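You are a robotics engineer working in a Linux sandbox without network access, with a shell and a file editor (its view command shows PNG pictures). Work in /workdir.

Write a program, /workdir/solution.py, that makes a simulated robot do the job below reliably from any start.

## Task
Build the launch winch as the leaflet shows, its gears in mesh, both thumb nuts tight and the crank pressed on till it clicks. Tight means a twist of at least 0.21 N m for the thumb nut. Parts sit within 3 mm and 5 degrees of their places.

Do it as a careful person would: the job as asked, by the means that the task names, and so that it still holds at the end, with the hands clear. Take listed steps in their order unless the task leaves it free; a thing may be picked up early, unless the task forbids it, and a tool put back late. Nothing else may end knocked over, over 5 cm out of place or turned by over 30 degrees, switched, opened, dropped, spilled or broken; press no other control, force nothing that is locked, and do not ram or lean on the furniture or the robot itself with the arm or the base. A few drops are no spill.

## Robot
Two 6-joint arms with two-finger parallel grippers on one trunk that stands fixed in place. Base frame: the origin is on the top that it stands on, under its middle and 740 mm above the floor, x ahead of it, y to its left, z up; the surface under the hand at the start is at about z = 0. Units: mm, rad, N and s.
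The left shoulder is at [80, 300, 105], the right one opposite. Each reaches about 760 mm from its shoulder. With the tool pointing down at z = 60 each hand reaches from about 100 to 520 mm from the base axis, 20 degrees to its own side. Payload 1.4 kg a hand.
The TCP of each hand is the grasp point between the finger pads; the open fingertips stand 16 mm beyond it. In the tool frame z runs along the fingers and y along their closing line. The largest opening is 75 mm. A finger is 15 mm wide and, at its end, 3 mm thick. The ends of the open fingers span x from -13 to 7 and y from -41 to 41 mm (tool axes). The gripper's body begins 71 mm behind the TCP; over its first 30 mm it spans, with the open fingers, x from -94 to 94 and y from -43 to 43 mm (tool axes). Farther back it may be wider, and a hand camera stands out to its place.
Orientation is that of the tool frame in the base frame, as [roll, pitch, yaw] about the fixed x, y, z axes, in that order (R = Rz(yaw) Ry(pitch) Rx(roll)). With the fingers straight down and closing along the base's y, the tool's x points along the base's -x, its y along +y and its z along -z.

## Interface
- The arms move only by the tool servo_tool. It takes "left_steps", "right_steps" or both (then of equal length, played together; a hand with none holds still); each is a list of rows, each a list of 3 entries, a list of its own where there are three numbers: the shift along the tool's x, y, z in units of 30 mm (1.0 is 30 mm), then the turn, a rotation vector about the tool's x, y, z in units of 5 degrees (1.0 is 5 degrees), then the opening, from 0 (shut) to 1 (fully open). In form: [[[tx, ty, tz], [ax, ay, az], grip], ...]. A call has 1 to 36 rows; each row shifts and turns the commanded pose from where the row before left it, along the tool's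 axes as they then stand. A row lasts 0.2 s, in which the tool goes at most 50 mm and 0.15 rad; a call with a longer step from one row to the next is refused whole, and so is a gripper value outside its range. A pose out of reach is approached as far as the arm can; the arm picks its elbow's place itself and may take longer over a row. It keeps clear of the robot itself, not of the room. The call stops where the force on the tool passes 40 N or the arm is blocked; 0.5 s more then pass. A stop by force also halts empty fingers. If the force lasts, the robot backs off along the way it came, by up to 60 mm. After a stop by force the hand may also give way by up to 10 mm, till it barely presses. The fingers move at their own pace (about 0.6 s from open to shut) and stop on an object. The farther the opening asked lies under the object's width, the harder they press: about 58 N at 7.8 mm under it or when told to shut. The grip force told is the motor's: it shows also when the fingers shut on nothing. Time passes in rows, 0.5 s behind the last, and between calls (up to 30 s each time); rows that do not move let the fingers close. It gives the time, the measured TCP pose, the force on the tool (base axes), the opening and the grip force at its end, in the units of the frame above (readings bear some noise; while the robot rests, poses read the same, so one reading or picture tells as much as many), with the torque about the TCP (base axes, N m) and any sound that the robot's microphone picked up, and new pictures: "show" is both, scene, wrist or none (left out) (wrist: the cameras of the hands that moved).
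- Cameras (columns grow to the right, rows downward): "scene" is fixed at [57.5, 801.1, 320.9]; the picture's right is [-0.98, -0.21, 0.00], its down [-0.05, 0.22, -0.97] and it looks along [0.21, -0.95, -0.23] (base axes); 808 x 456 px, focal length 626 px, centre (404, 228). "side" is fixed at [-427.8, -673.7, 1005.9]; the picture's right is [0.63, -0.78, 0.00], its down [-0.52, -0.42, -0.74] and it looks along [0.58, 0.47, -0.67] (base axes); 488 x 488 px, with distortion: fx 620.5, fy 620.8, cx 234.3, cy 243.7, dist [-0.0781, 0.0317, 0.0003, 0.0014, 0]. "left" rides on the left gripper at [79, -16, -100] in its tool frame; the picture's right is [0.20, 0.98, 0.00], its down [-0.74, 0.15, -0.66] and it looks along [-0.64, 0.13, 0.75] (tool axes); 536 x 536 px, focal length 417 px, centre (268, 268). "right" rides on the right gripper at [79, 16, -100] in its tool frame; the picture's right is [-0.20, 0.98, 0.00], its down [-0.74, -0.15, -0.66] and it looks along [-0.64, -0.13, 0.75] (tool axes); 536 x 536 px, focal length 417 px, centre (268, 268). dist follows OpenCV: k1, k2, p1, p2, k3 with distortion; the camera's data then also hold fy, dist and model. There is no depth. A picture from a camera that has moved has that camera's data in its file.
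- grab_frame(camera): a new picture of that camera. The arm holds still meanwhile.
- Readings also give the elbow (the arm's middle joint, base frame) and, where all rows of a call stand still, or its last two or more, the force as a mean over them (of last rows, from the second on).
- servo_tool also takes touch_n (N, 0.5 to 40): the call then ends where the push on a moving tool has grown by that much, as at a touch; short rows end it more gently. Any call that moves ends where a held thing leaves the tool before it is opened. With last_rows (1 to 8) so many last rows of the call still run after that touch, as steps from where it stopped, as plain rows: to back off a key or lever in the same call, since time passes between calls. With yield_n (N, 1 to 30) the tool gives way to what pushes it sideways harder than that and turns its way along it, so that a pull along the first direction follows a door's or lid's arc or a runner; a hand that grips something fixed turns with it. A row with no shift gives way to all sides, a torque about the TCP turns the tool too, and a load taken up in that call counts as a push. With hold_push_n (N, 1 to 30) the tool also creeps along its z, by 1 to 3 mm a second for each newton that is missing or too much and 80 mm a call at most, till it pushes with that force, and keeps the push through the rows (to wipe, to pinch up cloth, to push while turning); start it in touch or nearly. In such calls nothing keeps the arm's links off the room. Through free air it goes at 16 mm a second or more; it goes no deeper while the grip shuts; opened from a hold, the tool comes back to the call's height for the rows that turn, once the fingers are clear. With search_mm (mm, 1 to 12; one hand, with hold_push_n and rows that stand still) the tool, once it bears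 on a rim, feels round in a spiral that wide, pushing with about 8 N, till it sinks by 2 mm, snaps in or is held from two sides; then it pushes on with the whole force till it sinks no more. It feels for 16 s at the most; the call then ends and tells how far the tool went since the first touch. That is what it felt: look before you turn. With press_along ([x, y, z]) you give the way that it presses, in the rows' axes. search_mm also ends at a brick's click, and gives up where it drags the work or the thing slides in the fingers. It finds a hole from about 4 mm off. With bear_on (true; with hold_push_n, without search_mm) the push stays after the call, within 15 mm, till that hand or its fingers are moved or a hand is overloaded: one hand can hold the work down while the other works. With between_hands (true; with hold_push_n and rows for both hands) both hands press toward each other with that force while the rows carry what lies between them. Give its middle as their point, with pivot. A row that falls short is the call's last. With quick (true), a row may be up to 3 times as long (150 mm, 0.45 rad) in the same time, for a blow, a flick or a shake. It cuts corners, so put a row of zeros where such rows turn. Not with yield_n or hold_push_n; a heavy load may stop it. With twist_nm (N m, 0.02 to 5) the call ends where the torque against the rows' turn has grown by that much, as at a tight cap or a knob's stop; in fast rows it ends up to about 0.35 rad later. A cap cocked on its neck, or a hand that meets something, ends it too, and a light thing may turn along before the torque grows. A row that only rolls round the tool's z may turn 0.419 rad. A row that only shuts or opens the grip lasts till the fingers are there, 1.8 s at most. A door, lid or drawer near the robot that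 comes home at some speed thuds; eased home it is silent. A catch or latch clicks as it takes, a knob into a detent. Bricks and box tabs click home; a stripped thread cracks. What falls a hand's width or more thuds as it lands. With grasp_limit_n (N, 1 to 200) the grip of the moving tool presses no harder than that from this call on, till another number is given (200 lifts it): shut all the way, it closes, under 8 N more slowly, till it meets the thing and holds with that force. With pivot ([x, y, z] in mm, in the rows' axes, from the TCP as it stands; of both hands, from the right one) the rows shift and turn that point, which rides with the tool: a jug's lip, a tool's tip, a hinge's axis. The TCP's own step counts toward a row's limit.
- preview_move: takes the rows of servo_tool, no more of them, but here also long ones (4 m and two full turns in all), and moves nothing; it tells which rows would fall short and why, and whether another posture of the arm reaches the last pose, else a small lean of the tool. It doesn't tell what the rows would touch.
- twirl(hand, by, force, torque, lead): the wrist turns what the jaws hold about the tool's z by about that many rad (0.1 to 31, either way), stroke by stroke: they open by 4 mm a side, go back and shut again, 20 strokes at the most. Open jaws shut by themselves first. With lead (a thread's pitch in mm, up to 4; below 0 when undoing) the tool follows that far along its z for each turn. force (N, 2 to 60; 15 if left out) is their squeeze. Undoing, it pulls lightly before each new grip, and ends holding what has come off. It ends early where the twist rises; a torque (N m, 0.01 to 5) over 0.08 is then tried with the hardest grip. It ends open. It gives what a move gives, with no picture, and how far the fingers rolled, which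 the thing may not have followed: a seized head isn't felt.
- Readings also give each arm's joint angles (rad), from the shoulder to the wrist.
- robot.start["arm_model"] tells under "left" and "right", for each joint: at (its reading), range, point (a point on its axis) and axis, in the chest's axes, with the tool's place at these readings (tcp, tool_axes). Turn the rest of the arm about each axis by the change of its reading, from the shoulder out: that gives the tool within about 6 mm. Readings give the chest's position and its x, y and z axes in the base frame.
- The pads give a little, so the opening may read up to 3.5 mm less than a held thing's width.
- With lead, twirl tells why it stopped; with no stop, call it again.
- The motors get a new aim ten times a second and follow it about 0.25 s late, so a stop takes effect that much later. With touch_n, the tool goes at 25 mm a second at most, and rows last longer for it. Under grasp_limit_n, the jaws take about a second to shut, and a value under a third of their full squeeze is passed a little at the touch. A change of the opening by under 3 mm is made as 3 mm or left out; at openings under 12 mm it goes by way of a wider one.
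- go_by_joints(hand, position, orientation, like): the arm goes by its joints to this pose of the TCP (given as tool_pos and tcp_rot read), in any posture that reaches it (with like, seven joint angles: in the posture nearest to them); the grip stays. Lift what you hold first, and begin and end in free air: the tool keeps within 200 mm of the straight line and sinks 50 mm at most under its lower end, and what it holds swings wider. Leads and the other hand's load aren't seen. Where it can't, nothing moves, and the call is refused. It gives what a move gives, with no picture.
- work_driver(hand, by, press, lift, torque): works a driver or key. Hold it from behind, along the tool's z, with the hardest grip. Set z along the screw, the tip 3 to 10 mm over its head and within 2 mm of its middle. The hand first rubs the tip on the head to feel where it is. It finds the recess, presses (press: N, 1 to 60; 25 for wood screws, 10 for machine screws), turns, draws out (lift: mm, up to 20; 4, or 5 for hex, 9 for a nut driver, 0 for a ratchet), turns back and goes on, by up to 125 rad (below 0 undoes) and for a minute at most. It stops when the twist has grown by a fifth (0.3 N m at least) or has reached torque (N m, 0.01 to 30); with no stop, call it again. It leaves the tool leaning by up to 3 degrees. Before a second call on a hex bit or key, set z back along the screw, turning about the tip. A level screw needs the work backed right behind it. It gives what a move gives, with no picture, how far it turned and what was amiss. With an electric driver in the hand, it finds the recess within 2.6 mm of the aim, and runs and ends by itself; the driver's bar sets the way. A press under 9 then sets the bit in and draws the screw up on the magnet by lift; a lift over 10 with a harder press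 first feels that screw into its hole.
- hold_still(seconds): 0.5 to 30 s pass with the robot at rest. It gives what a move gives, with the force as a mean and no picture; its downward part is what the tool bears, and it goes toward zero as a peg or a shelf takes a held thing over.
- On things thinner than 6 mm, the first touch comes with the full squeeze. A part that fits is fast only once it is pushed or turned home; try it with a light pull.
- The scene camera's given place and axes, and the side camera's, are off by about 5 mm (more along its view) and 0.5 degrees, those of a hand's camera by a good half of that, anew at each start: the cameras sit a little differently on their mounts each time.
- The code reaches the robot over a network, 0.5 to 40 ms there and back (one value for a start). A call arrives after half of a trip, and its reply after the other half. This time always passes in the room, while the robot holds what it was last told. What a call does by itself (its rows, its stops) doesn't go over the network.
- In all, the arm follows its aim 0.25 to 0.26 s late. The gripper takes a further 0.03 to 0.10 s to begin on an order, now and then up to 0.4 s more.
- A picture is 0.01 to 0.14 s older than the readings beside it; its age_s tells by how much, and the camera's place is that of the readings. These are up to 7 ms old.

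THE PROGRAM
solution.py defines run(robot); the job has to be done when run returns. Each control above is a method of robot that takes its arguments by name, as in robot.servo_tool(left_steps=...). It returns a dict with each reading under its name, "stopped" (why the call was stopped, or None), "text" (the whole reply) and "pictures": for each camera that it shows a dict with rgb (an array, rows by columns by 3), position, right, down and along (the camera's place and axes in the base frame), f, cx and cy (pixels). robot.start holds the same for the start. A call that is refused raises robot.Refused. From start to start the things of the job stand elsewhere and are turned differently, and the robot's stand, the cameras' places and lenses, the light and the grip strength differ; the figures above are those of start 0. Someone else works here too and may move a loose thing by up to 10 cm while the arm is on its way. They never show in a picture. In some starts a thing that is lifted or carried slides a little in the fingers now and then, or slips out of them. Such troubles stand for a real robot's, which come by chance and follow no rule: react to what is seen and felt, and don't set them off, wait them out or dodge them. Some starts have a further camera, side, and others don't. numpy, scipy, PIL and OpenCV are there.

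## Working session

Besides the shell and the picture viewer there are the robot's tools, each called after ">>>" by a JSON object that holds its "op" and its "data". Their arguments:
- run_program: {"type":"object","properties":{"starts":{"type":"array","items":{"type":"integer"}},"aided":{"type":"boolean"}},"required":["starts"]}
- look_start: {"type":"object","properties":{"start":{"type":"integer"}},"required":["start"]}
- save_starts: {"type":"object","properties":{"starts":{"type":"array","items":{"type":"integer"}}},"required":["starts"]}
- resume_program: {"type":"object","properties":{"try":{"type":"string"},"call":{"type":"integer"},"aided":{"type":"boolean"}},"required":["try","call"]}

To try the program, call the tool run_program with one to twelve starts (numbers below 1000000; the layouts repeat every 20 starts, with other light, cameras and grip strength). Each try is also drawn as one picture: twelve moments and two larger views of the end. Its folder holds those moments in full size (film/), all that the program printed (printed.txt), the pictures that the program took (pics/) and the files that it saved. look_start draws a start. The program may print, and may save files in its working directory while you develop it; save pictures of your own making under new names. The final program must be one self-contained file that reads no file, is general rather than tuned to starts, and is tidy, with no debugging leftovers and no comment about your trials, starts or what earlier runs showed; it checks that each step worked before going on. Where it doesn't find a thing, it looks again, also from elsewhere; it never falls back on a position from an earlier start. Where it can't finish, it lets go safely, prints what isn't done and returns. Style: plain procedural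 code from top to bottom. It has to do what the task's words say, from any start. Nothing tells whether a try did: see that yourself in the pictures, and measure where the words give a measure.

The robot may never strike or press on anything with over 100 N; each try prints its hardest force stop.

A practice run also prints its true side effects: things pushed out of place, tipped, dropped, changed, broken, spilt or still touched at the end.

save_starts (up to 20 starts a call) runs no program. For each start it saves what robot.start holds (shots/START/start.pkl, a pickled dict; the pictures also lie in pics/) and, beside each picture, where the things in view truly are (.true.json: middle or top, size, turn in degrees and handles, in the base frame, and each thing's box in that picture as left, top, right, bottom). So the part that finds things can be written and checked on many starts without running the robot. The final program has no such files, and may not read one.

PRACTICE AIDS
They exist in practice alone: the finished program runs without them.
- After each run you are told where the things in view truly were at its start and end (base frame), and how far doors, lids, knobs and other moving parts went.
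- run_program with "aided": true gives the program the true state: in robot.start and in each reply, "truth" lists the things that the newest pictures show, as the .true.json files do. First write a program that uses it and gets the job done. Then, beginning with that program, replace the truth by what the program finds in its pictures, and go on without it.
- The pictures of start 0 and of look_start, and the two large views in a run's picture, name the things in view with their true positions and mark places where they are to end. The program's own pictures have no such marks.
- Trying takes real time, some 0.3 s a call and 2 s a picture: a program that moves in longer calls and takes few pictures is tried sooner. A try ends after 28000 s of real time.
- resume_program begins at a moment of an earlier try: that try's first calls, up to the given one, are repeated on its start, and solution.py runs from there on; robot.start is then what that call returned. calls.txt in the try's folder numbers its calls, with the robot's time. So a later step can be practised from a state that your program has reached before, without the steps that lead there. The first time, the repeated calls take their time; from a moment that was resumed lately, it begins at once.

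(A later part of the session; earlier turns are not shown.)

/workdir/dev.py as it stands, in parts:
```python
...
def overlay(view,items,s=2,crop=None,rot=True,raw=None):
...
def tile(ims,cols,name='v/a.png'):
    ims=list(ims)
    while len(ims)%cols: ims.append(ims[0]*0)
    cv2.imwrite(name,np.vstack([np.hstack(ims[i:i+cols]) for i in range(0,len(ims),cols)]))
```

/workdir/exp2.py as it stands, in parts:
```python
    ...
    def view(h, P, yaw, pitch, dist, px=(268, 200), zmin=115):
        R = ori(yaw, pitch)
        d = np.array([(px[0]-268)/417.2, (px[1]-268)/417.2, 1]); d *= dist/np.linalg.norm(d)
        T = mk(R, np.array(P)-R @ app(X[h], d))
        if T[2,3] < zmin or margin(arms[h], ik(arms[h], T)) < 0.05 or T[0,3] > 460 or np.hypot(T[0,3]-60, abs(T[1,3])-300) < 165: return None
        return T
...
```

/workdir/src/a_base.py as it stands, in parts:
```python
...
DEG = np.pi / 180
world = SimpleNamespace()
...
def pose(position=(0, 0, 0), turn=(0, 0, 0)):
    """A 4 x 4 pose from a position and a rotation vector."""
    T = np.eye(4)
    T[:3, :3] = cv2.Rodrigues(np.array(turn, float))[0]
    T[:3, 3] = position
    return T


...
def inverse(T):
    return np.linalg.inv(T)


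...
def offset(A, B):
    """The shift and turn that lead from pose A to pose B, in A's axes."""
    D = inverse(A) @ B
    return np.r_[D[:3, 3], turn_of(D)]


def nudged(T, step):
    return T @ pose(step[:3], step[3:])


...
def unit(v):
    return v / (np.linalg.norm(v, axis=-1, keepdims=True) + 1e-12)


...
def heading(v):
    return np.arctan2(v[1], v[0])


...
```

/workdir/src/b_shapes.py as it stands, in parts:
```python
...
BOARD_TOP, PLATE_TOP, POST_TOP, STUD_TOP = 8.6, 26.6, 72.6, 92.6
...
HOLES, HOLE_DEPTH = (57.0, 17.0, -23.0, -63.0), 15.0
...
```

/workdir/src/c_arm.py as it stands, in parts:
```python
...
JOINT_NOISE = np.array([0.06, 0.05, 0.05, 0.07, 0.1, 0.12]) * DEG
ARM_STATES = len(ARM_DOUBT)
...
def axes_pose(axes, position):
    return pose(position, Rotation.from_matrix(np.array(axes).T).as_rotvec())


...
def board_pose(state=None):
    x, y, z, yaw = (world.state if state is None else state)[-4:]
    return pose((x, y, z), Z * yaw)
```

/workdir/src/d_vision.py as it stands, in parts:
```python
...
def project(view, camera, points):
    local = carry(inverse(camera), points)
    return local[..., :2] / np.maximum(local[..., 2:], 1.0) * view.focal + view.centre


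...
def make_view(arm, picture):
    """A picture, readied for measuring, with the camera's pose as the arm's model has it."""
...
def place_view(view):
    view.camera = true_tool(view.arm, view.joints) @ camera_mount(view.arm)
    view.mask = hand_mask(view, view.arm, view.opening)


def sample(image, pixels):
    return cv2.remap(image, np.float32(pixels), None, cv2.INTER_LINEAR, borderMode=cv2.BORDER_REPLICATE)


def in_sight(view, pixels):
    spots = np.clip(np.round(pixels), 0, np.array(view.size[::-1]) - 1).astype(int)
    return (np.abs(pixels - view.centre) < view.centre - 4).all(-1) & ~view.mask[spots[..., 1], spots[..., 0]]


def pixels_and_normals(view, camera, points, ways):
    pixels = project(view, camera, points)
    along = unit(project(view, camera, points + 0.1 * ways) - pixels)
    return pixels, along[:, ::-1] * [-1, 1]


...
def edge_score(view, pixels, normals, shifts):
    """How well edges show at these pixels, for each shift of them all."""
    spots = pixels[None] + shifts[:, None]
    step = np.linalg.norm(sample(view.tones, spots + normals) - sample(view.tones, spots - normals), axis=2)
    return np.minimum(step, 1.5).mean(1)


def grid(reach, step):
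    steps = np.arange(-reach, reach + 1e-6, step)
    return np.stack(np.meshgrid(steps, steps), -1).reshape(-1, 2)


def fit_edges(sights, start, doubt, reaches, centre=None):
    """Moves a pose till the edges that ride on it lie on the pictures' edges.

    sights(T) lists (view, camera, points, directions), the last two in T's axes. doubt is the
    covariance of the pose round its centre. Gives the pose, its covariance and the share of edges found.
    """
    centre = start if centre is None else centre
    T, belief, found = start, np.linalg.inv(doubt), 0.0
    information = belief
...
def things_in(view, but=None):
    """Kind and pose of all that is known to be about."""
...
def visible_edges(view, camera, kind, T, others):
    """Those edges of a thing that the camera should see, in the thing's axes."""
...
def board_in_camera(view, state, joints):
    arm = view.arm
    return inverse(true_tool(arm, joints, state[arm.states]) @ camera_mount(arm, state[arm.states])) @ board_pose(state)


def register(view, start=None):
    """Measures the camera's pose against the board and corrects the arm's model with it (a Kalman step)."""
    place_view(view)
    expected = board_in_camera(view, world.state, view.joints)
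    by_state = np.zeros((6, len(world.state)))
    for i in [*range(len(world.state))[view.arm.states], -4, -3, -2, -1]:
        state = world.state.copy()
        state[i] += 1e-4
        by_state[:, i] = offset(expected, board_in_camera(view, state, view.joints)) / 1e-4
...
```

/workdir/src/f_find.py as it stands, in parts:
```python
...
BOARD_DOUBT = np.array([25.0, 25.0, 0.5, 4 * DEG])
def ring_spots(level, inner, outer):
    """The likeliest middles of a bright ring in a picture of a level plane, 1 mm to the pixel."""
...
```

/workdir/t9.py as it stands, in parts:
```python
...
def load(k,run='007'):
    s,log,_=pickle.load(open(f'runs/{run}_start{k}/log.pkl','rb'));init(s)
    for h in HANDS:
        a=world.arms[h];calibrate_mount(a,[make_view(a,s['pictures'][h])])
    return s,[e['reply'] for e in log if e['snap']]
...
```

```bash
cd /workdir && cat src/e_room.py src/f_find.py src/g_search.py
```

```text
# ---------------------------------------------------------------- room to move

FULL_OPENING = 75.0
JOINT_MARGIN = 0.05


def carry_all(poses, points):
    return points @ np.swapaxes(poses[:, :3, :3], 1, 2) + poses[:, None, :3, 3]


def hand_balls(arm, opening):
    """Balls that cover the hand: their centres in tool axes, and their radii."""
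    balls = []
    for z in (15, 11, 6, 0, -7, -15, -24, -34, -45, -56, -66):
        far = np.interp(z, (-66, -37.5, 1.1, 15), (-78, -52.6, -17.6, -5))
        faces = np.interp(z, (-66, 1.1), (3.5, 0)), np.interp(z, (-66, -48, -12, 15), (26, 22.3, 7.5, 2.8))
        balls += [(x, side * (opening / 2 + y), z, max(-z / 30, 0))
                  for x in np.linspace(far, 6.4, 3 + (15 - z) // 11) for y in faces for side in (1, -1)]
    balls += [(x, y, -78, 14) for x in np.linspace(-84, 5, 8) for y in np.linspace(-36, 36, 6)]
    balls += [(-44, 0, z, 44) for z in (-125, -165, -205)]
    eye = arm.mount[:3, 3]
    balls += [(*point, 14) for point in np.linspace((0, 0, -140), eye - 30 * arm.mount[:3, 2], 5)]
    balls += [(*(eye - back * arm.mount[:3, 2]), 24) for back in (5, 22)]
    return np.array(balls)


def part_balls(kind, T):
    points = np.vstack([at_height(rim_samples(p)[0][::3], height) for p in solids(kind)
                        for height in np.linspace(p.low, p.high, 2 + int((p.high - p.low) / 12))])
    return np.c_[carry(T, points), np.zeros(len(points))]


def ground_at(points):
    """The height of the board or the table under these points."""
    if not world.board_found:
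        return np.zeros(np.shape(points)[:-1])
    local = carry(inverse(board_pose()), points)
    return (np.abs(local[..., :2] - BOARD_MIDDLE) < BOARD_HALF).all(-1) * BOARD_TOP + board_pose()[2, 3]


def room_from(things, tools, balls):
    """For each tool pose, how near the balls come to these things."""
    points = carry_all(tools, balls[:, :3])
    room = np.full(points.shape[:2], 30.0)
    for kind, T in things:
        near = np.linalg.norm(points - T[:3, 3], axis=2) - balls[:, 3] < (330 if kind == 'frame' else 150)
        near &= points[..., 2] - balls[:, 3] < 150
        room[near] = np.minimum(room[near], distance_to(kind, T, points[near]) - (near * balls[:, 3])[near])
    return room.min(1)


def room_over_ground(tools, balls):
    points = carry_all(tools, balls[:, :3])
    return (points[..., 2] - balls[:, 3] - ground_at(points)).min(1)


def room_in_bounds(tools, balls):
    """How far the balls keep from the leaflet behind the board and from what lies beyond its ends."""
    points, radii = carry_all(tools, balls[:, :3]), balls[:, 3]
    if not world.board_found:
        return np.minimum(points[..., 2] - 105, world.farthest + 0.5 * points[..., 2] - points[..., 0]).min(1)
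    x, y, z = np.moveaxis(carry(inverse(board_pose()), points), -1, 0)
    leaflet = np.max([(198 + 0.6 * z - x) / 1.17, np.abs(y) - 240, z - 285], axis=0)
    cloths = np.maximum(np.minimum(y + 420, 430 - y), z - np.where(y < 0, 105, 65))
    return (np.minimum(leaflet, cloths) - radii).min(1)


def distance_to_link(points, start, end):
    along = (end - start)[:, None]
    share = np.clip(((points - start[:, None]) * along).sum(-1) / (along ** 2).sum(-1), 0, 1)
    return np.linalg.norm(points - start[:, None] - share[..., None] * along, axis=-1)


def room_from_robot(arm, joints, balls):
    """How near the hand comes to its own arm and to the trunk, and the forearm to the table."""
    tools, links, _ = chain(arm, joints)
    balls = np.vstack([balls[balls[:, 3] > 0][::3], balls[-2:], balls[:4]])
    points = carry_all(tools, balls[:, :3])
    foot, zero = links[:, 0] * [1, 1, 0], np.zeros((len(joints), 3))
    room = [distance_to_link(points, links[:, 1], links[:, 2]) - 42,
            distance_to_link(points, foot, foot + 90 * Z) - 45,
            distance_to_link(points, zero, zero + 50 * Z) - 60,
            distance_to_link(points, zero, zero + (-150, 0, 450)) - 25]
    return np.minimum((np.min(room, axis=0) - balls[:, 3]).min(1), links[:, 3:5, 2].min(1) - 90)


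def obstacles(but=None):
    things = [('frame', board_pose())] if world.board_found else []
    return things + [(part.kind, part.pose) for part in world.parts if part.pose is not None and part is not but]


def free_room(arm, joints, balls):
    """For each of these joint readings, how near the hand and its load come to anything."""
    tools = true_tool(arm, joints)
    return np.min([room_from(obstacles(), tools, balls), room_over_ground(tools, balls),
                   room_in_bounds(tools, balls) + 10, room_from_robot(arm, joints, balls) + 10], axis=0)


def moving_balls(arm):
    balls = hand_balls(arm, world.reply[arm.hand + '_grip_width'])
    return np.vstack([part_balls(arm.held.part.kind, arm.held.pose), balls]) if arm.held else balls


def raised(arm, joints, level, radius):
    """The joint readings for the same pose at least this high and this far from the arm's foot, leaning if need be."""
    T = true_tool(arm, joints)
    out = (T[:3, 3] - arm.points[0]) * [1, 1, 0]
    T = shifted(T, max(level - T[2, 3], 0) * Z + max(radius - np.linalg.norm(out), 0) * unit(out))
    options = readings_for(arm, np.array([turned_about(T, T[:3, 3], np.cross(unit(out), Z) * lean * DEG)
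                                          for lean in (0, 4, 8, 14, -8, 20, -16, 28, 36, -28)]))
    fitting = options[leeway(arm, options) > JOINT_MARGIN / 2]
    return fitting[0] if len(fitting) else joints


def fine_path(corners, step):
    legs = [np.linspace(a, b, 2 + int(np.abs(b - a).max() / step))[1:] for a, b in zip(corners, corners[1:])]
    return np.vstack([corners[0], *legs])


def route(arm, goal):
    """Joint readings to pass on the way to the goal: the lowest way that is free."""
    start, balls = joints_now(arm), moving_balls(arm)
    wanted = min(12.0, free_room(arm, np.array([start, goal]), balls).min() - 1.5)
    best = None
    for level, radius in [(0, 0), (70, 0), (100, 0), (130, 0), (160, 0), (160, 240), (195, 260), (230, 300)]:
        corners = [start, raised(arm, start, level, 0), raised(arm, start, level, radius),
                   raised(arm, goal, level, radius), raised(arm, goal, level, 0), goal]
        room = free_room(arm, fine_path(corners, 0.03), balls).min()
        if best is None or room > best[0]:
            best = room, corners
        if room >= wanted:
            break
    if best[0] < min(wanted, 3):
        raise Trouble('there is no free way')
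    return best[1]


# ---------------------------------------------------------------- moving

def row(arm, step=np.zeros(6)):
    return [[float(v) for v in step[:3] / 30], [float(v) for v in step[3:] / (5 * DEG)], float(arm.grip)]


def send(arm, rows, **options):
    """Plays rows; gives the reason if they were stopped."""
    for first in range(0, len(rows), 36):
        world.reply = world.robot.servo_tool(**{arm.hand + '_steps': rows[first:first + 36]}, show='none', **options)
        if world.reply['stopped']:
            return world.reply['stopped']
    return None


def rows_along(arm, poses, pace):
    """Rows that follow these poses, by about pace mm each, starting and ending gently."""
    steps = np.array([offset(a, b) for a, b in zip(poses, poses[1:])])
    effort = np.max([np.linalg.norm(steps[:, :3], axis=1) / pace, np.linalg.norm(steps[:, 3:], axis=1) / 0.13], axis=0)
    marks = np.r_[0, np.cumsum(effort + 1e-9)]
    shares = np.r_[0.5, np.ones(int(marks[-1])), 0.5] if marks[-1] > 0.5 else np.ones(1)
    rows, at = [], poses[0]
    for mark in np.cumsum(shares) / shares.sum() * marks[-1]:
        i = min(np.searchsorted(marks, mark) - 1, len(steps) - 1)
        then = nudged(poses[i], steps[i] * (mark - marks[i]) / (marks[i + 1] - marks[i]))
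        rows.append(row(arm, offset(at, then)))
        at = then
    return rows


def rows_to(arm, tools, pace):
    """Rows that take the tool in straight lines through these true poses."""
    joints = readings_for(arm, np.array(tools))
    if leeway(arm, joints).min() < -0.01:
        raise Trouble('the place is out of reach')
    return rows_along(arm, [read_tool(arm.hand), *chain(arm, joints)[0]], pace)


def miss(arm, tool):
    """How far the tool is from a pose, in mm; a degree counts as 2 mm."""
    gap = offset(tool_now(arm), tool)
    return max(np.linalg.norm(gap[:3]), 2 * np.linalg.norm(gap[3:]) / DEG)


def glide(arm, tool, pace=12.0):
    """A short straight move."""
    stopped = send(arm, rows_to(arm, [tool], pace) + [row(arm)])
    if stopped:
        raise Trouble('the arm was stopped: ' + stopped)


def travel(arm, tool):
    """Takes the hand to a true pose by a free way, after the other arm has made room."""
    for other in world.arms.values():
        if other is not arm:
            park(other)
    follow(arm, tool)


def follow(arm, tool):
    goal = readings_for(arm, tool)[0]
    if leeway(arm, goal) < 0:
        raise Trouble('the place is out of reach')
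    arm.parked = False
    for _ in range(2):
        poses = chain(arm, fine_path(route(arm, goal), 0.05))[0]
        stopped = send(arm, rows_along(arm, poses, 28.0 if arm.held else 42.0) + [row(arm)])
        if stopped:
            raise Trouble('the arm was stopped: ' + stopped)
        if miss(arm, tool) < 15:
            return
    raise Trouble('the arm fell short')


def park(arm):
    """Takes an arm to its own side, out of the other's way."""
    if not arm.parked:
        swing = SIDE[arm.hand] * 50 * DEG
        spot = arm.points[0] * [1, 1, 0] + (250 * np.cos(swing), 250 * np.sin(swing), 185)
        follow(arm, pose(spot) @ tool_turn(swing, 12 * DEG))
        arm.parked = True


def set_opening(arm, opening):
    arm.grip = float(np.clip(opening / FULL_OPENING, 0, 1))
    send(arm, [row(arm)] * 2)
    return world.reply[arm.hand + '_grip_width']


def photograph(arm):
    world.reply = world.robot.servo_tool(**{arm.hand + '_steps': [row(arm)]}, show='wrist')
    return make_view(arm, world.reply['pictures'][arm.hand])
# ---------------------------------------------------------------- finding things

BOARD_DOUBT = np.array([25.0, 25.0, 0.5, 4 * DEG])


def ring_spots(level, inner, outer):
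    """The likeliest middles of a bright ring in a picture of a level plane, 1 mm to the pixel."""
    radius = np.linalg.norm(grid(18, 1), axis=1).reshape(37, 37)
    band, beside = (radius > inner) & (radius < outer), (radius > outer + 2) & (radius < 18.5)
    on, around, within = (cv2.filter2D(level, -1, np.float32(k / k.sum())) for k in (band, beside, radius < inner - 2))
    fit = on - np.maximum(around, within)
    rows, columns = np.nonzero((fit == cv2.dilate(fit, np.ones((15, 15)))) & (fit > 0.08))
    return sorted(zip(fit[rows, columns], rows, columns), reverse=True)[:6]


def find_board(view):
    """Finds the frame by its yellow and its red ring, and sets the board's pose."""
    x, y = np.meshgrid(*(at + np.arange(-400, 401) for at in view.camera[:2, 3]), indexing='ij')
    plane = np.dstack([x, y, np.full(x.shape, PLATE_TOP)])
    pixels = project(view, view.camera, plane)
    red, green, blue = np.moveaxis(np.log(sample(view.rgb, pixels) + 8) * in_sight(view, pixels)[..., None], 2, 0)
    pairs = [(a * b, plane[i, j], plane[k, m]) for a, i, j in ring_spots(np.float32(green - blue), 8.7, 12.2)
             for b, k, m in ring_spots(np.float32(red - green), 10.0, 12.9) if abs(np.hypot(i - k, j - m) - 120) < 16]
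    before = world.state, world.doubt, world.board_found
    for _, yellow_ring, red_ring in sorted(pairs, key=lambda pair: -pair[0])[:3]:
        along = unit(yellow_ring - red_ring)
        middle = (yellow_ring + red_ring - along * (HOLES[0] + HOLES[3])) / 2
        world.state = np.r_[before[0][:-4], middle[:2], 0, heading(along) - np.pi / 2]
        world.doubt = np.pad(before[1][:-4, :-4], (0, 4)) + np.diag(np.r_[np.zeros(2 * ARM_STATES), BOARD_DOUBT ** 2])
        world.board_found = True
        if register(view) > 0.65:
            return True
        world.state, world.doubt, world.board_found = before
        place_view(view)
    return False
# ---------------------------------------------------------------- looking about

def outlooks(arm):
    """High poses from which the hand's camera overlooks the table."""
    tools = []
    for swing in SIDE[arm.hand] * np.arange(-100, 41, 20) * DEG:
        for radius, height, lean in ((230, 180, 0), (260, 210, 15), (330, 145, 0), (370, 175, 15), (450, 140, 20)):
            spot = arm.points[0] * [1, 1, 0] + (radius * np.cos(swing), radius * np.sin(swing), height)
            tools += [pose(spot) @ tool_turn(swing, lean * DEG) @ spin(Z, roll * DEG) for roll in (-105, -70, -35, 0, 35, 70, 105)]
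    joints = readings_for(arm, np.array(tools))
    fitting = leeway(arm, joints) > JOINT_MARGIN
    return np.array(tools)[fitting][free_room(arm, joints[fitting], hand_balls(arm, FULL_OPENING)) > 20]


def spots_in_sight(view, camera, spots):
    """Which of these spots on the table the camera shows near enough, with room round them."""
    away = spots - camera[:3, 3]
    seen = (np.linalg.norm(away, axis=1) < 430) & (unit(away)[:, 2] < -0.45) & (away @ camera[:3, 2] > 50)
    for shift in ((18, 18, 0), (18, -18, 0), (-18, 18, 0), (-18, -18, 0), (0, 0, 40)):
        seen &= in_sight(view, project(view, camera, spots + shift))
    return seen


def best_outlook(weights):
    """The arm and the pose that show most of the weighted spots, for little travel."""
    options = []
    for arm in world.arms.values():
        now = tool_now(arm)
        for tool in outlooks(arm):
            shown = weights[spots_in_sight(arm.blank, tool @ camera_mount(arm), world.spots)].sum()
            way = np.linalg.norm(tool[:3, 3] - now[:3, 3]) + 150 * np.linalg.norm(offset(now, tool)[3:])
            options.append((shown / (1 + way / 1000), arm, tool))
    return max(options, key=lambda option: option[0])
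```

```bash
cd /workdir && cat build.sh dbg.py x1.py dev.py mock.py t9.py t3.py
```

```text
#!/bin/bash
# build.sh            -> final program ; build.sh x.py -> dev build
cd /workdir
python3 - "$@" <<'P'
import glob,sys
parts=[open(f).read().strip('\n') for f in sorted(glob.glob('src/[a-y]*.py'))]
if len(sys.argv)>1: parts+=[open(f).read() for f in ['dbg.py']+sys.argv[1:]]
open('solution.py','w').write('\n\n\n'.join(parts)+'\n')
P
python3 -m py_compile solution.py && wc -l solution.py
# ---- dev hook
import pickle, copy, time, traceback, os
np.set_printoptions(suppress=True, linewidth=200, precision=2)
class Logger:
    def __init__(s, robot):
        s.robot = robot; s.start = robot.start; s.Refused = robot.Refused; s.log = []; s.n = 0; s.marks = {}
    def __getattr__(s, name):
        f = getattr(s.robot, name)
        def g(**k):
            snap = snapshot() if k.get('show') == 'wrist' else None
            t = time.time(); r = f(**k); s.n += 1
            s.log.append(dict(n=s.n, name=name, args=k, reply=r, snap=snap, real=time.time() - t))
            return r
        return g
def snapshot():
    d = {k: v for k, v in vars(world).items() if k not in ('robot', 'reply')}
    blanks = {h: a.blank for h, a in world.arms.items()}
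    for a in world.arms.values(): a.blank = None
    out = pickle.dumps(d)
    for h, a in world.arms.items(): a.blank = blanks[h]
    return out
def save_log(L):
    pickle.dump((L.start, L.log, L.marks), open('log.pkl', 'wb'))
def truth(name=None):
    return [t for t in world.reply.get('truth', []) if name in (None, t['name'])]
def run(robot):
    L = Logger(robot); t0 = time.time(); print('t0', t0 % 10000)
    try:
        start = robot.start
        world.robot, world.reply, world.parts, world.board_found = L, start, [], False
        world.state = np.zeros(2 * ARM_STATES + 4); world.doubt = np.diag(np.r_[ARM_DOUBT, ARM_DOUBT, 30, 30, .5, 3 * DEG] ** 2)
        world.arms = {h: make_arm(start, h) for h in HANDS}
        world.farthest = max(read_tool(h)[0, 3] for h in HANDS) + 40
        world.spots = np.array([(x, y, 10.) for x in range(0, 500, 20) for y in range(-660, 661, 20)])
        for a in world.arms.values():
            a.blank = make_view(a, start['pictures'][a.hand]); a.views = [a.blank]
            calibrate_mount(a, a.views); place_view(a.blank); del a.views
        w = np.exp(-((world.spots[:, 0] - 300) / 250) ** 2 - (world.spots[:, 1] / 450) ** 2)
        for k in range(13):
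            s, a, T = best_outlook(w)
            try: travel(a, T)
            except Trouble as e: print('trouble', e, world.reply['text'][:300])
            v = photograph(a); w[spots_in_sight(v, v.camera, world.spots)] *= .02
            if miss(a, T) > 8: print(k, a.hand, T[:3, 3], round(miss(a, T), 1))
    except Exception: traceback.print_exc()
    print('real', time.time() - t0, sum(e['real'] for e in L.log), L.n, time.time() % 10000)
    save_log(L)
import glob,pickle,os,json,time
for _f in sorted(glob.glob('/workdir/src/[a-y]*.py')): exec(compile(open(_f).read(),_f,'exec'))
np.set_printoptions(suppress=True,linewidth=200,precision=2)
def init(start,board=None):
    world.reply=start;world.parts=[];world.board_found=board is not None
    world.state=np.zeros(2*ARM_STATES+4);world.doubt=np.diag(np.r_[ARM_DOUBT,ARM_DOUBT,30,30,.5,5*DEG]**2)
    if board is not None: world.state[-4:-2]=board
    world.arms={h:make_arm(start,h) for h in HANDS}
def overlay(view,items,s=2,crop=None,rot=True,raw=None):
    im=cv2.resize(np.uint8(np.clip(view.tones**2-4,0,255))[:,:,::-1],None,fx=s,fy=s,interpolation=cv2.INTER_CUBIC)
    for kind,T in items:
        P,W=visible_edges(view,view.camera,kind,T,[o for o in items if o[1] is not T])
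        for x,y in (project(view,view.camera,carry(T,P))+.5)*s-.5:
            cv2.circle(im,(int(x*8),int(y*8)),7,(255,0,255) if 'green' in kind else (0,255,0),-1,cv2.LINE_AA,3)
    if crop is not None:
        c=(project(view,view.camera,np.array(crop[0],float))+.5)*s;im=cv2.getRectSubPix(im,(crop[1],crop[1]),tuple(c))
    return np.ascontiguousarray(im[::-1,::-1]) if rot else im
def tile(ims,cols,name='v/a.png'):
    ims=list(ims)
    while len(ims)%cols: ims.append(ims[0]*0)
    cv2.imwrite(name,np.vstack([np.hstack(ims[i:i+cols]) for i in range(0,len(ims),cols)]))
# kinematic stand-in for quick checks of the planning code
import pickle,numpy as np,copy
def make(ns,k):
    start=pickle.load(open(f'/workdir/shots/{k}/start.pkl','rb'))
    class R:
        class Refused(Exception):pass
        def __init__(s): s.start=start;s.r={a:b for a,b in start.items() if a!='pictures'};s.r['stopped']=None;s.rows=0
        def servo_tool(s,show='none',**k):
            for h in('left','right'):
                rows=k.get(h+'_steps')
                if not rows:continue
                assert len(rows)<=36
                T=ns['read_tool'](h,s.r)
                for t,a,g in rows:
                    assert np.linalg.norm(t)*30<=50 and np.linalg.norm(a)*5*np.pi/180<=.15,(t,a)
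                    T=ns['nudged'](T,np.r_[np.array(t)*30,np.array(a)*5*np.pi/180])
                s.r=dict(s.r);s.r[h+'_tool_pos']=T[:3,3].tolist();s.r[h+'_tcp_rot']=ns['Rotation'].from_matrix(T[:3,:3]).as_euler('xyz').tolist();s.r[h+'_grip_width']=75*g
                s.r['clock']+=.5+.2*len(rows)
                if show=='wrist': return dict(s.r,pictures={h:start['pictures'][h]})
            return s.r
        def grab_frame(s,camera): return dict(s.r,pictures={camera:start['pictures'][camera]})
    return R()
if __name__=='__main__':
    import sys,os
    ns={};exec(compile(open('/workdir/solution.py').read(),'solution.py','exec'),ns);os.chdir('/tmp');ns['run'](make(ns,int(sys.argv[1])))
from dev import *
import sys
NAMES={'steel axle':'axle','pinion shaft':'pinion','drum gear':'drum','bridge plate':'bridge','thumb nut':'nut','winch crank':'crank','short spacer':'short spacer','tall spacer':'tall spacer'}
def kind_of(t): return NAMES.get(t['name']) or (t['name']=='double gear' and ('blue gear' if t['size'][2]>40 else 'green gear'))
def load(k,run='007'):
    s,log,_=pickle.load(open(f'runs/{run}_start{k}/log.pkl','rb'));init(s)
    for h in HANDS:
        a=world.arms[h];calibrate_mount(a,[make_view(a,s['pictures'][h])])
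    return s,[e['reply'] for e in log if e['snap']]
if __name__=='__main__':
  C={}
  for k in(2,6,10,11,15,16):
    s,R=load(k);fs=[]
    for r in R:
        world.reply=r;h=list(r['pictures'])[0];v=make_view(world.arms[h],r['pictures'][h]);t=time.time()
        f=register(v) if world.board_found else 2*find_board(v);fs.append(h[0]+'%.2f'%f)
        if not f:continue
        tr=[t for t in r['truth'] if t['name']=='winch frame']
        if tr:fr=np.array(tr[0]['centre'])*[1,1,0]
        b=board_pose()@pose(-fr);L=np.log(v.rgb+8)
        G=carry(board_pose(),at_height(grid(320,10)*[.44,.97]+BOARD_MIDDLE,8.6));px=project(v,v.camera,G);ok=in_sight(v,px)
        if ok.sum()<30:continue
        wh=np.median(sample(L,px[ok][None])[0],0);C.setdefault('white',[]).append([wh[0]-wh[1],wh[1]-wh[2],wh[1]])
        def add(name,P):
            px=project(v,v.camera,P);ok=in_sight(v,px)&(np.linalg.norm(P-v.camera[:3,3],axis=1)<430)
            if ok.all():
                l=sample(L,px[None])[0]-wh;C.setdefault(name,[]).extend(np.c_[l[:,0]-l[:,1],l[:,1]-l[:,2],l[:,1]])
        add('wood',carry(board_pose(),[(-135,y,0) for y in(-20,0,20)]));add('plate',carry(board_pose(),[(25,y,27) for y in(-20,0,20)]))
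        for t in r['truth']:
            kd=kind_of(t)
            if not kd or t['tilt']>5 or kd in('axle','crank'):continue
            c=np.array(t['centre']);c[2]=t['foot_top_z'][0];ang=np.arange(8)*np.pi/4;U=np.c_[np.cos(ang),np.sin(ang),0*ang]
            rr,z={'blue gear':(20,8),'green gear':(20,8),'drum':(13,27),'nut':(9,14),'short spacer':(7.2,9),'tall spacer':(7.2,18),'pinion':(4,40),'bridge':(8,8)}[kd]
            add(kd,carry(b,c+rr*U+z*Z))
    print(k,' '.join(fs),board_pose()[:3,3]-fr,round(world.state[-1]/DEG,2))
  for k,c in C.items():print(k,len(c),*np.percentile(np.array(c),[2,15,50,85,98],axis=0).T)
from t2 import *
import dev
from scipy.optimize import least_squares
def draw(v,kind,T,half,size=520,zc=None):
    P0=carry(T,(0,0,zc if zc else max(p.high for p in SHAPES[kind])/2))
    im,M=crop(v,P0,half,size)
    P,Wd=visible_edges(v,v.camera,kind,T,[])
    for x,y in project(v,v.camera,carry(T,P))@M[:,:2].T+M[:,2]:
        cv2.circle(im,(int(x*8),int(y*8)),10,(255,0,255) if 'green' in kind or 'nut' in kind or 'pin' in kind else (0,255,0),-1,cv2.LINE_AA,3)
    return np.ascontiguousarray(im[::-1,::-1])
def fit1(v,kind,T,free=(2,2,1,.3*DEG,.3*DEG,8*DEG)):
    best=None
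    for ph in (np.arange(0,30,2.5)*DEG if any(p.teeth for p in SHAPES[kind]) else [0]):
        T0=T@spin(Z,ph)
        P,Wd=visible_edges(v,v.camera,kind,T0,[])
        px,n=pixels_and_normals(v,inverse(T0)@v.camera,P,Wd)
        sh=grid(10,1);sc=edge_score(v,px,n,sh);k=sc.argmax()
        if best is None or sc[k]>best[0]:
            d=np.linalg.norm(T0[:3,3]-v.camera[:3,3]);best=(sc[k],shifted(T0,v.camera[:3,:2]@sh[k]*d/v.focal),ph)
    T1,c,f=fit_edges(lambda T:[(v,v.camera,*visible_edges(v,v.camera,kind,T,[]))],best[1],np.diag(np.array(free)**2),(3,3,2,2))
    return T1,f,best[2]
cases={'blue gear':((438,-292,9),-101,(12,13,14),38),'drum':((300,-240,9),-80,(21,22),38),'green gear':((374,253,9),85,(23,24),38),'nut':((407,-364,9),0,(15,16),22),
'short spacer':((279,-307,9),0,(17,18),20),'tall spacer':((236,-255,9),0,(19,20),20),'pinion':((226,253,9),113,(31,32),52)}
if __name__=='__main__':
  ims=[]
  for kind,(P,yaw,ids,half) in cases.items():
    for i in ids:
        T,f,ph=fit1(W[i],kind,pose(P,Z*yaw*DEG));print(kind,i,T[:3,3]-P,round(f,2),round(heading(T[:3,0])/DEG-yaw,1))
        ims.append(draw(W[i],kind,T,half))
  tile([ims[i] for i in (0,1,2,3,4,6,7,8,10,12,13,14)],4)
```

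View /workdir/start0/pics/000_scene.png

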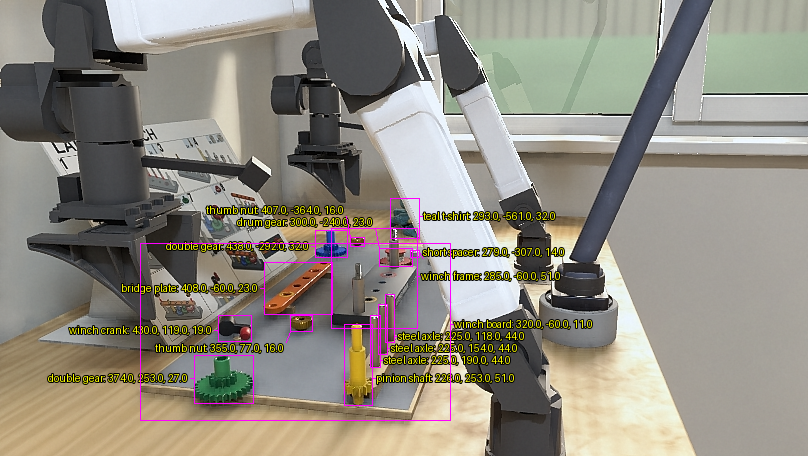

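```bash
cd /workdir && export OMP_NUM_THREADS=1 && python3 - <<'E'
from t9 import *
s,R=load(15)
ims=[]
for r in R[:12]:
    h=list(r['pictures'])[0]
    im=r['pictures'][h]['rgb'][::-1,::-1,::-1].copy(); cv2.putText(im,h,(5,20),0,.7,(0,0,255),2); ims.append(cv2.resize(im,(440,440),interpolation=cv2.INTER_AREA))
tile(ims,4)
print(R[0]['truth'][:3])
E
```

```text
[{'name': 'steel axle', 'centre': [225.0, 190.0, 44.0], 'size': [10.0, 10.0, 70.0], 'yaw': -90.0, 'tilt': 0, 'foot_top_z': [9.0, 79.0]}, {'name': 'steel axle', 'centre': [225.0, 154.0, 44.0], 'size': [10.0, 10.0, 70.0], 'yaw': -90.0, 'tilt': 0, 'foot_top_z': [9.0, 79.0]}, {'name': 'steel axle', 'centre': [225.0, 118.0, 44.0], 'size': [10.0, 10.0, 70.0], 'yaw': -90.0, 'tilt': 0, 'foot_top_z': [9.0, 79.0]}]
```

View /workdir/v/a.png

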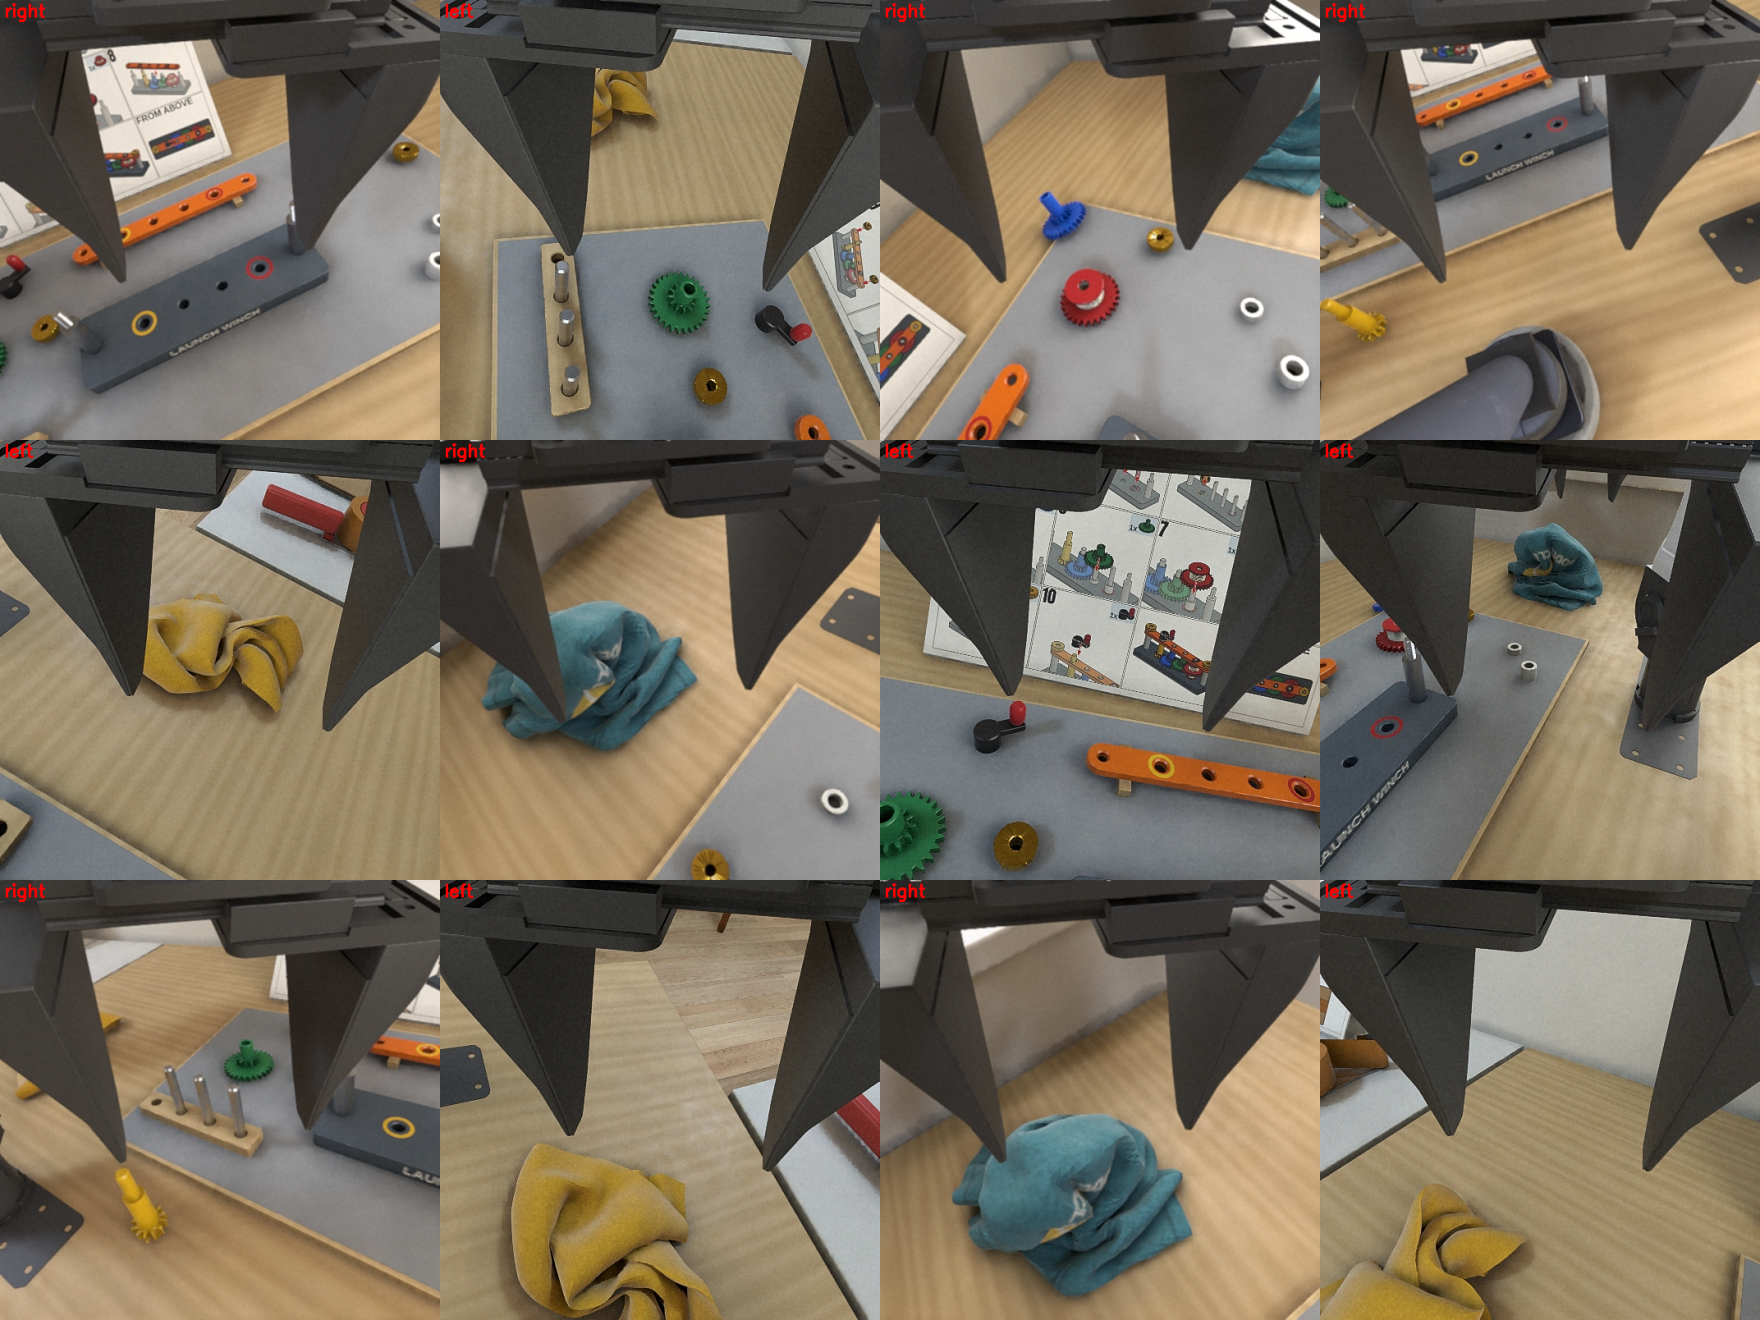

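```bash
cd /workdir && export OMP_NUM_THREADS=1 && python3 - <<'E'
import re
s=open('src/d_vision.py').read()
old=s[s.index("def register(view, start=None):"):]
new='''def register(view, starts=None):
    """Measures the camera's pose against the board and corrects the arm's model with it (a Kalman step)."""
    place_view(view)
    expected = board_in_camera(view, world.state, view.joints)
    by_state = np.zeros((6, len(world.state)))
    for i in [*range(len(world.state))[view.arm.states], -4, -3, -2, -1]:
        state = world.state.copy()
        state[i] += 1e-4
        by_state[:, i] = offset(expected, board_in_camera(view, state, view.joints)) / 1e-4
    by_joint = np.array([offset(expected, board_in_camera(view, world.state, view.joints + step))
                         for step in np.diag(JOINT_NOISE)]).T
    doubt = by_state @ world.doubt @ by_state.T + by_joint @ by_joint.T + np.diag([0.02] * 3 + [2e-7] * 3)
    board, things = board_pose(), things_in(view)[1:]
    warmth = SimpleNamespace(focal=view.focal, centre=view.centre,
                             tones=12 * np.log(view.tones[..., 0] / view.tones[..., 2]))

    def frame_sights(T):
        return [(view, np.eye(4), *visible_edges(view, board @ inverse(T), 'frame', board, things))]

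    def sights(T):
        border = visible_edges(view, board @ inverse(T), 'mat', board, things + [('frame', board)])
        return frame_sights(T) + [(warmth, np.eye(4), *border)]

    if starts:
        starts = [fit_edges(frame_sights, T, doubt, (6, 5, 4, 3), expected)[0] for T in starts]
        reaches = (10, 6, 4, 3, 2, 2)
    else:
        (_, _, points, ways), (_, _, border, _) = sights(expected)
        every = np.vstack([points, border])
        if len(every) < 12:
            return 0.0
        spread = np.array([project(view, inverse(nudged(expected, step)), every) for step in np.linalg.cholesky(doubt).T])
        spread -= project(view, inverse(expected), every)
        reach = np.clip(3 * np.median(np.sqrt((spread ** 2).sum((0, 2)))), 4, 70)
        starts, reaches = [expected], (reach, max(3, reach / 2), 3, 2, 2)
        if reach > 7 and len(points) > 100:
            starts, reaches = [best_shift(view, expected, points, ways, reach, 2)[1]], (10, 8, 6, 5, 4, 3, 2, 2)
        elif reach > 20:
            return 0.0
    T, left, found = max((fit_edges(sights, T, doubt, reaches, expected) for T in starts), key=lambda fit: fit[2])
    change = offset(expected, T)
    if found < (0.5 if reaches[0] < 10 else 0.7) or change @ np.linalg.solve(doubt, change) > 60:
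        return 0.0
    gain = world.doubt @ by_state.T @ np.linalg.inv(doubt)
    world.state = world.state + gain @ change
    world.doubt = world.doubt - gain @ (doubt - left) @ gain.T
    view.camera = board_pose() @ inverse(T)
    for part in world.parts:
        if part.pose is not None:
            part.pose = board_pose() @ inverse(board) @ part.pose
    return found
'''
s=s.replace(old,new)
s=s.replace('''def fit_edges(sights''','''def best_shift(view, T, points, ways, reach, step):
    """Swings a pose round the camera to where its edges show best; gives the score and the pose, in camera axes."""
    pixels, normals = pixels_and_normals(view, inverse(T), points, ways)
    shifts = grid(reach, step)
    scores = edge_score(view, pixels, normals, shifts)
    before, after = (np.r_[(pixels.mean(0) + shift - view.centre) / view.focal, 1] for shift in (0, shifts[scores.argmax()]))
    return scores.max(), pose(turn=np.cross(unit(before), unit(after))) @ T


def fit_edges(sights''')
open('src/d_vision.py','w').write(s)
s=open('src/f_find.py').read()
old=s[s.index("def find_board(view):"):]
new='''def board_through(eye, yellow_ray, red_ray, up):
    """The board's pose that has its two rings on these rays and this upright."""
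    yellow_ring, red_ring = (-ray / (ray @ up) for ray in (yellow_ray, red_ray))
    along = unit(yellow_ring - red_ring)
    scale = (HOLES[0] - HOLES[3]) / np.linalg.norm(yellow_ring - red_ring)
    return axes_pose([np.cross(along, up), along, up], eye + scale * yellow_ring - HOLES[0] * along - PLATE_TOP * up)


def find_board(view):
    """Finds the frame by its yellow and its red ring, and registers the picture with it."""
    eye = view.camera[:3, 3]
    x, y = np.meshgrid(*(at + np.arange(-400, 401) for at in eye[:2]), indexing='ij')
    plane = np.dstack([x, y, np.full(x.shape, PLATE_TOP)])
    pixels = project(view, view.camera, plane)
    red, green, blue = np.moveaxis(np.log(sample(view.rgb, pixels) + 8) * in_sight(view, pixels)[..., None], 2, 0)
    pairs = [(a * b, plane[i, j], plane[k, m]) for a, i, j in ring_spots(np.float32(green - blue), 8.7, 12.2)
             for b, k, m in ring_spots(np.float32(red - green), 10.0, 12.9) if abs(np.hypot(i - k, j - m) - 120) < 16]
    before = world.state, world.doubt, world.board_found
    for _, yellow_ring, red_ring in sorted(pairs, key=lambda pair: -pair[0])[:3]:
        boards = [board_through(eye, yellow_ring - eye, red_ring - eye, unit(Z + lean))
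                  for lean in 0.05 * np.array([0 * X, X, -X, Y, -Y])]
        if not world.board_found:
            world.state = np.r_[world.state[:-4], boards[0][:2, 3], 0, heading(boards[0][:3, 0])]
            world.doubt = np.pad(world.doubt[:-4, :-4], (0, 4)) + np.diag(np.r_[np.zeros(2 * ARM_STATES), BOARD_DOUBT ** 2])
            world.board_found = True
        if register(view, [inverse(view.camera) @ board for board in boards]):
            return True
        world.state, world.doubt, world.board_found = before
        place_view(view)
    return False
'''
s=s.replace(old,new)
open('src/f_find.py','w').write(s)
E
cat > t10.py <<'E'
from t9 import *
if __name__=='__main__':
  for k in(2,6,10,11,15,16):
    s,R=load(k);fs=[];t=time.time()
    for r in R:
        world.reply=r;h=list(r['pictures'])[0];v=make_view(world.arms[h],r['pictures'][h])
        f=world.board_found and register(v) or 2*find_board(v);fs.append(h[0]+'%.2f'%f)
        tr=[t for t in r['truth'] if t['name']=='winch frame']
        if tr:fr=np.array(tr[0]['centre'])*[1,1,0]
    print(k,' '.join(fs),board_pose()[:3,3]-fr,round(world.state[-1]/DEG,2),round(time.time()-t,1))
E
python3 t10.py
```

```text
2 r2.00 l0.00 l0.74 r0.85 l0.00 r0.81 l0.00 l0.88 r0.83 l0.00 l0.00 r0.56 l0.84 [-10.17  -5.01  -0.02] -1.23 4.3
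6 r0.00 r2.00 l0.96 r0.00 r0.88 r1.00 l0.82 r0.00 l0.70 l0.73 r0.00 l0.98 r0.86 [1.96 0.76 0.  ] 0.52 3.5
10 r2.00 l0.86 r0.85 r0.83 l1.00 r0.82 r0.90 r0.87 l0.00 l0.94 l0.94 r0.00 r0.82 [-12.85   1.28   0.06] 0.32 2.4
11 r2.00 r0.88 l0.83 r0.87 r0.87 r0.92 l0.00 r0.87 l0.74 r0.84 l1.00 r0.00 r0.00 [-1.59 -4.84 -0.05] -1.75 2.7
15 r2.00 l0.83 r0.82 r0.85 l1.00 r0.94 l0.81 l0.97 r0.89 l0.00 r0.00 l0.00 r0.79 [-6.65 -0.96  0.06] -0.58 2.8
16 r2.00 l0.87 r0.91 r0.86 l0.81 r1.00 r0.95 r0.86 l0.00 l0.00 r0.00 l0.92 r0.85 [ 0.63  0.76 -0.04] 0.55 2.6
```

```bash
cd /workdir && export OMP_NUM_THREADS=1 && cat > /tmp/a.py <<'E'
import sys;sys.path.insert(0,'/workdir')
import t9,dev
from t9 import *
s,R=load(6)
r=R[0];world.reply=r;h='right';v=make_view(world.arms[h],r['pictures'][h])
fe=dev.fit_edges;res=[]
def spy(*a,**k):
    o=fe(*a,**k);print(a[3],round(o[2],2),offset(a[1],o[0])/np.r_[1,1,1,DEG,DEG,DEG],offset(a[4],o[0])/np.r_[1,1,1,DEG,DEG,DEG]);res.append(o[0]);return o
dev.fit_edges=spy
print(find_board(v))
ims=[]
for T in (res[0],res[5]):
    v.camera=inverse(T);ims.append(overlay(v,[('frame',np.eye(4)),('mat',np.eye(4))],s=1.6))
tile(ims,2)
E
python3 /tmp/a.py
```

```text
(6, 5, 4, 3) 0.34 [  6.47 -10.15  11.68  -1.68  -1.46   0.86] [  6.47 -10.15 -12.72  -1.68  -1.46   0.86]
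(6, 5, 4, 3) 0.34 [ 0.61  1.28 -0.91  0.83 -1.01 -0.47] [  6.55 -10.85 -12.28  -2.01  -0.82   0.87]
(6, 5, 4, 3) 0.34 [ 12.28 -18.88  23.6   -4.18  -2.1    2.11] [  6.21  -8.97 -13.91  -1.34  -2.23   0.72]
(6, 5, 4, 3) 0.33 [ 5.1  -8.42  9.69 -1.13  0.56  0.7 ] [  6.28  -9.05 -13.7   -1.3   -2.3    0.75]
(6, 5, 4, 3) 0.34 [  7.96 -14.08  16.13  -2.82  -2.68   1.44] [  7.1  -13.5   -9.36  -2.63   0.18   1.44]
(10, 6, 4, 3, 2, 2) 0.31 [ 0.53  0.06  0.49  0.32 -0.9  -0.08] [  6.98 -10.07 -12.22  -1.35  -2.36   0.8 ]
(10, 6, 4, 3, 2, 2) 0.3 [ 0.99 -0.04  0.93  0.48 -1.45 -0.15] [  7.52 -10.84 -11.34  -1.52  -2.27   0.75]
(10, 6, 4, 3, 2, 2) 0.29 [ 0.67 -1.01  1.31 -0.07 -0.01  0.03] [  6.84  -9.94 -12.55  -1.41  -2.24   0.75]
(10, 6, 4, 3, 2, 2) 0.29 [ 0.6  -0.96  1.17 -0.12  0.08  0.04] [  6.84  -9.97 -12.48  -1.42  -2.22   0.79]
(10, 6, 4, 3, 2, 2) 0.29 [-0.62  2.95 -2.9   0.67 -1.16 -0.46] [  6.4  -10.71 -12.39  -1.94  -0.99   1.  ]
(6, 5, 4, 3) 0.4 [  9.32 -13.97  15.99  -3.55  -0.3    2.  ] [  9.32 -13.97 -10.78  -3.55  -0.3    2.  ]
(6, 5, 4, 3) 0.39 [ 2.54 -3.67  3.57 -0.7  -0.12  0.41] [  9.36 -13.99 -10.75  -3.56  -0.29   1.97]
(6, 5, 4, 3) 0.42 [ 16.31 -21.88  28.39  -6.39  -0.7    3.32] [  9.63 -13.93 -10.77  -3.54  -0.44   1.78]
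(6, 5, 4, 3) 0.4 [  8.75 -14.53  16.71  -3.46   2.02   2.98] [  8.72 -13.85 -10.55  -3.32  -0.83   2.78]
(6, 5, 4, 3) 0.41 [  8.73 -13.02  15.43  -3.19  -3.61   2.48] [  8.64 -13.68 -10.87  -3.33  -0.75   2.67]
(10, 6, 4, 3, 2, 2) 0.34 [ 0.06  0.39 -0.49  0.05 -0.11 -0.25] [  9.36 -13.61 -11.29  -3.5   -0.41   1.75]
(10, 6, 4, 3, 2, 2) 0.33 [ 0.1   0.34 -0.41  0.05 -0.12 -0.25] [  9.45 -13.68 -11.17  -3.5   -0.42   1.72]
(10, 6, 4, 3, 2, 2) 0.34 [-0.18  0.25 -0.38  0.02  0.03 -0.04] [  9.45 -13.71 -11.17  -3.52  -0.41   1.73]
(10, 6, 4, 3, 2, 2) 0.33 [ 2.13 -1.08  3.78  1.25  1.36 -1.32] [ 10.84 -14.61  -6.69  -2.1    0.52   1.43]
(10, 6, 4, 3, 2, 2) 0.34 [ 2.24 -0.95  3.88  1.4   1.2  -1.4 ] [ 10.87 -14.3   -6.91  -1.96   0.43   1.25]
(6, 5, 4, 3) 0.3 [ 3.82 -8.83  8.65 -1.56 -1.    0.47] [  3.82  -8.83 -10.1   -1.56  -1.     0.47]
(6, 5, 4, 3) 0.31 [-0.09  4.42 -4.09  1.16 -1.62 -0.42] [ 3.93 -9.28 -9.53 -1.6  -0.91  0.51]
(6, 5, 4, 3) 0.34 [  9.06 -19.92  23.35  -3.34  -1.26   1.12] [ 4.54 -8.3  -9.09 -0.57 -1.93  0.13]
(6, 5, 4, 3) 0.32 [ 2.25 -5.46  6.05 -0.24  1.55 -0.16] [ 4.37 -8.71 -9.16 -0.93 -1.23  0.08]
(6, 5, 4, 3) 0.32 [  5.71 -13.56  14.63  -2.24  -2.13   0.41] [  4.02 -10.55  -7.73  -1.55   0.65   0.25]
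(10, 6, 4, 3, 2, 2) 0.29 [ 0.6   0.55  0.08  0.47 -0.52 -0.52] [  4.41  -8.28 -10.03  -1.08  -1.52  -0.04]
(10, 6, 4, 3, 2, 2) 0.3 [ 0.42  1.15 -0.64  0.52 -0.62 -0.57] [  4.35  -8.14 -10.2   -1.07  -1.53  -0.05]
(10, 6, 4, 3, 2, 2) 0.3 [ 0.77 -1.62  2.15 -0.01  1.25 -0.52] [ 5.24 -9.89 -6.89 -0.57 -0.68 -0.39]
(10, 6, 4, 3, 2, 2) 0.29 [ 0.23 -0.58  0.77 -0.02  0.28 -0.05] [ 4.58 -9.28 -8.37 -0.95 -0.94  0.03]
(10, 6, 4, 3, 2, 2) 0.3 [ 0.6   0.24 -0.23  0.05 -0.78 -0.28] [  4.61 -10.32  -7.98  -1.5   -0.14  -0.02]
False
```

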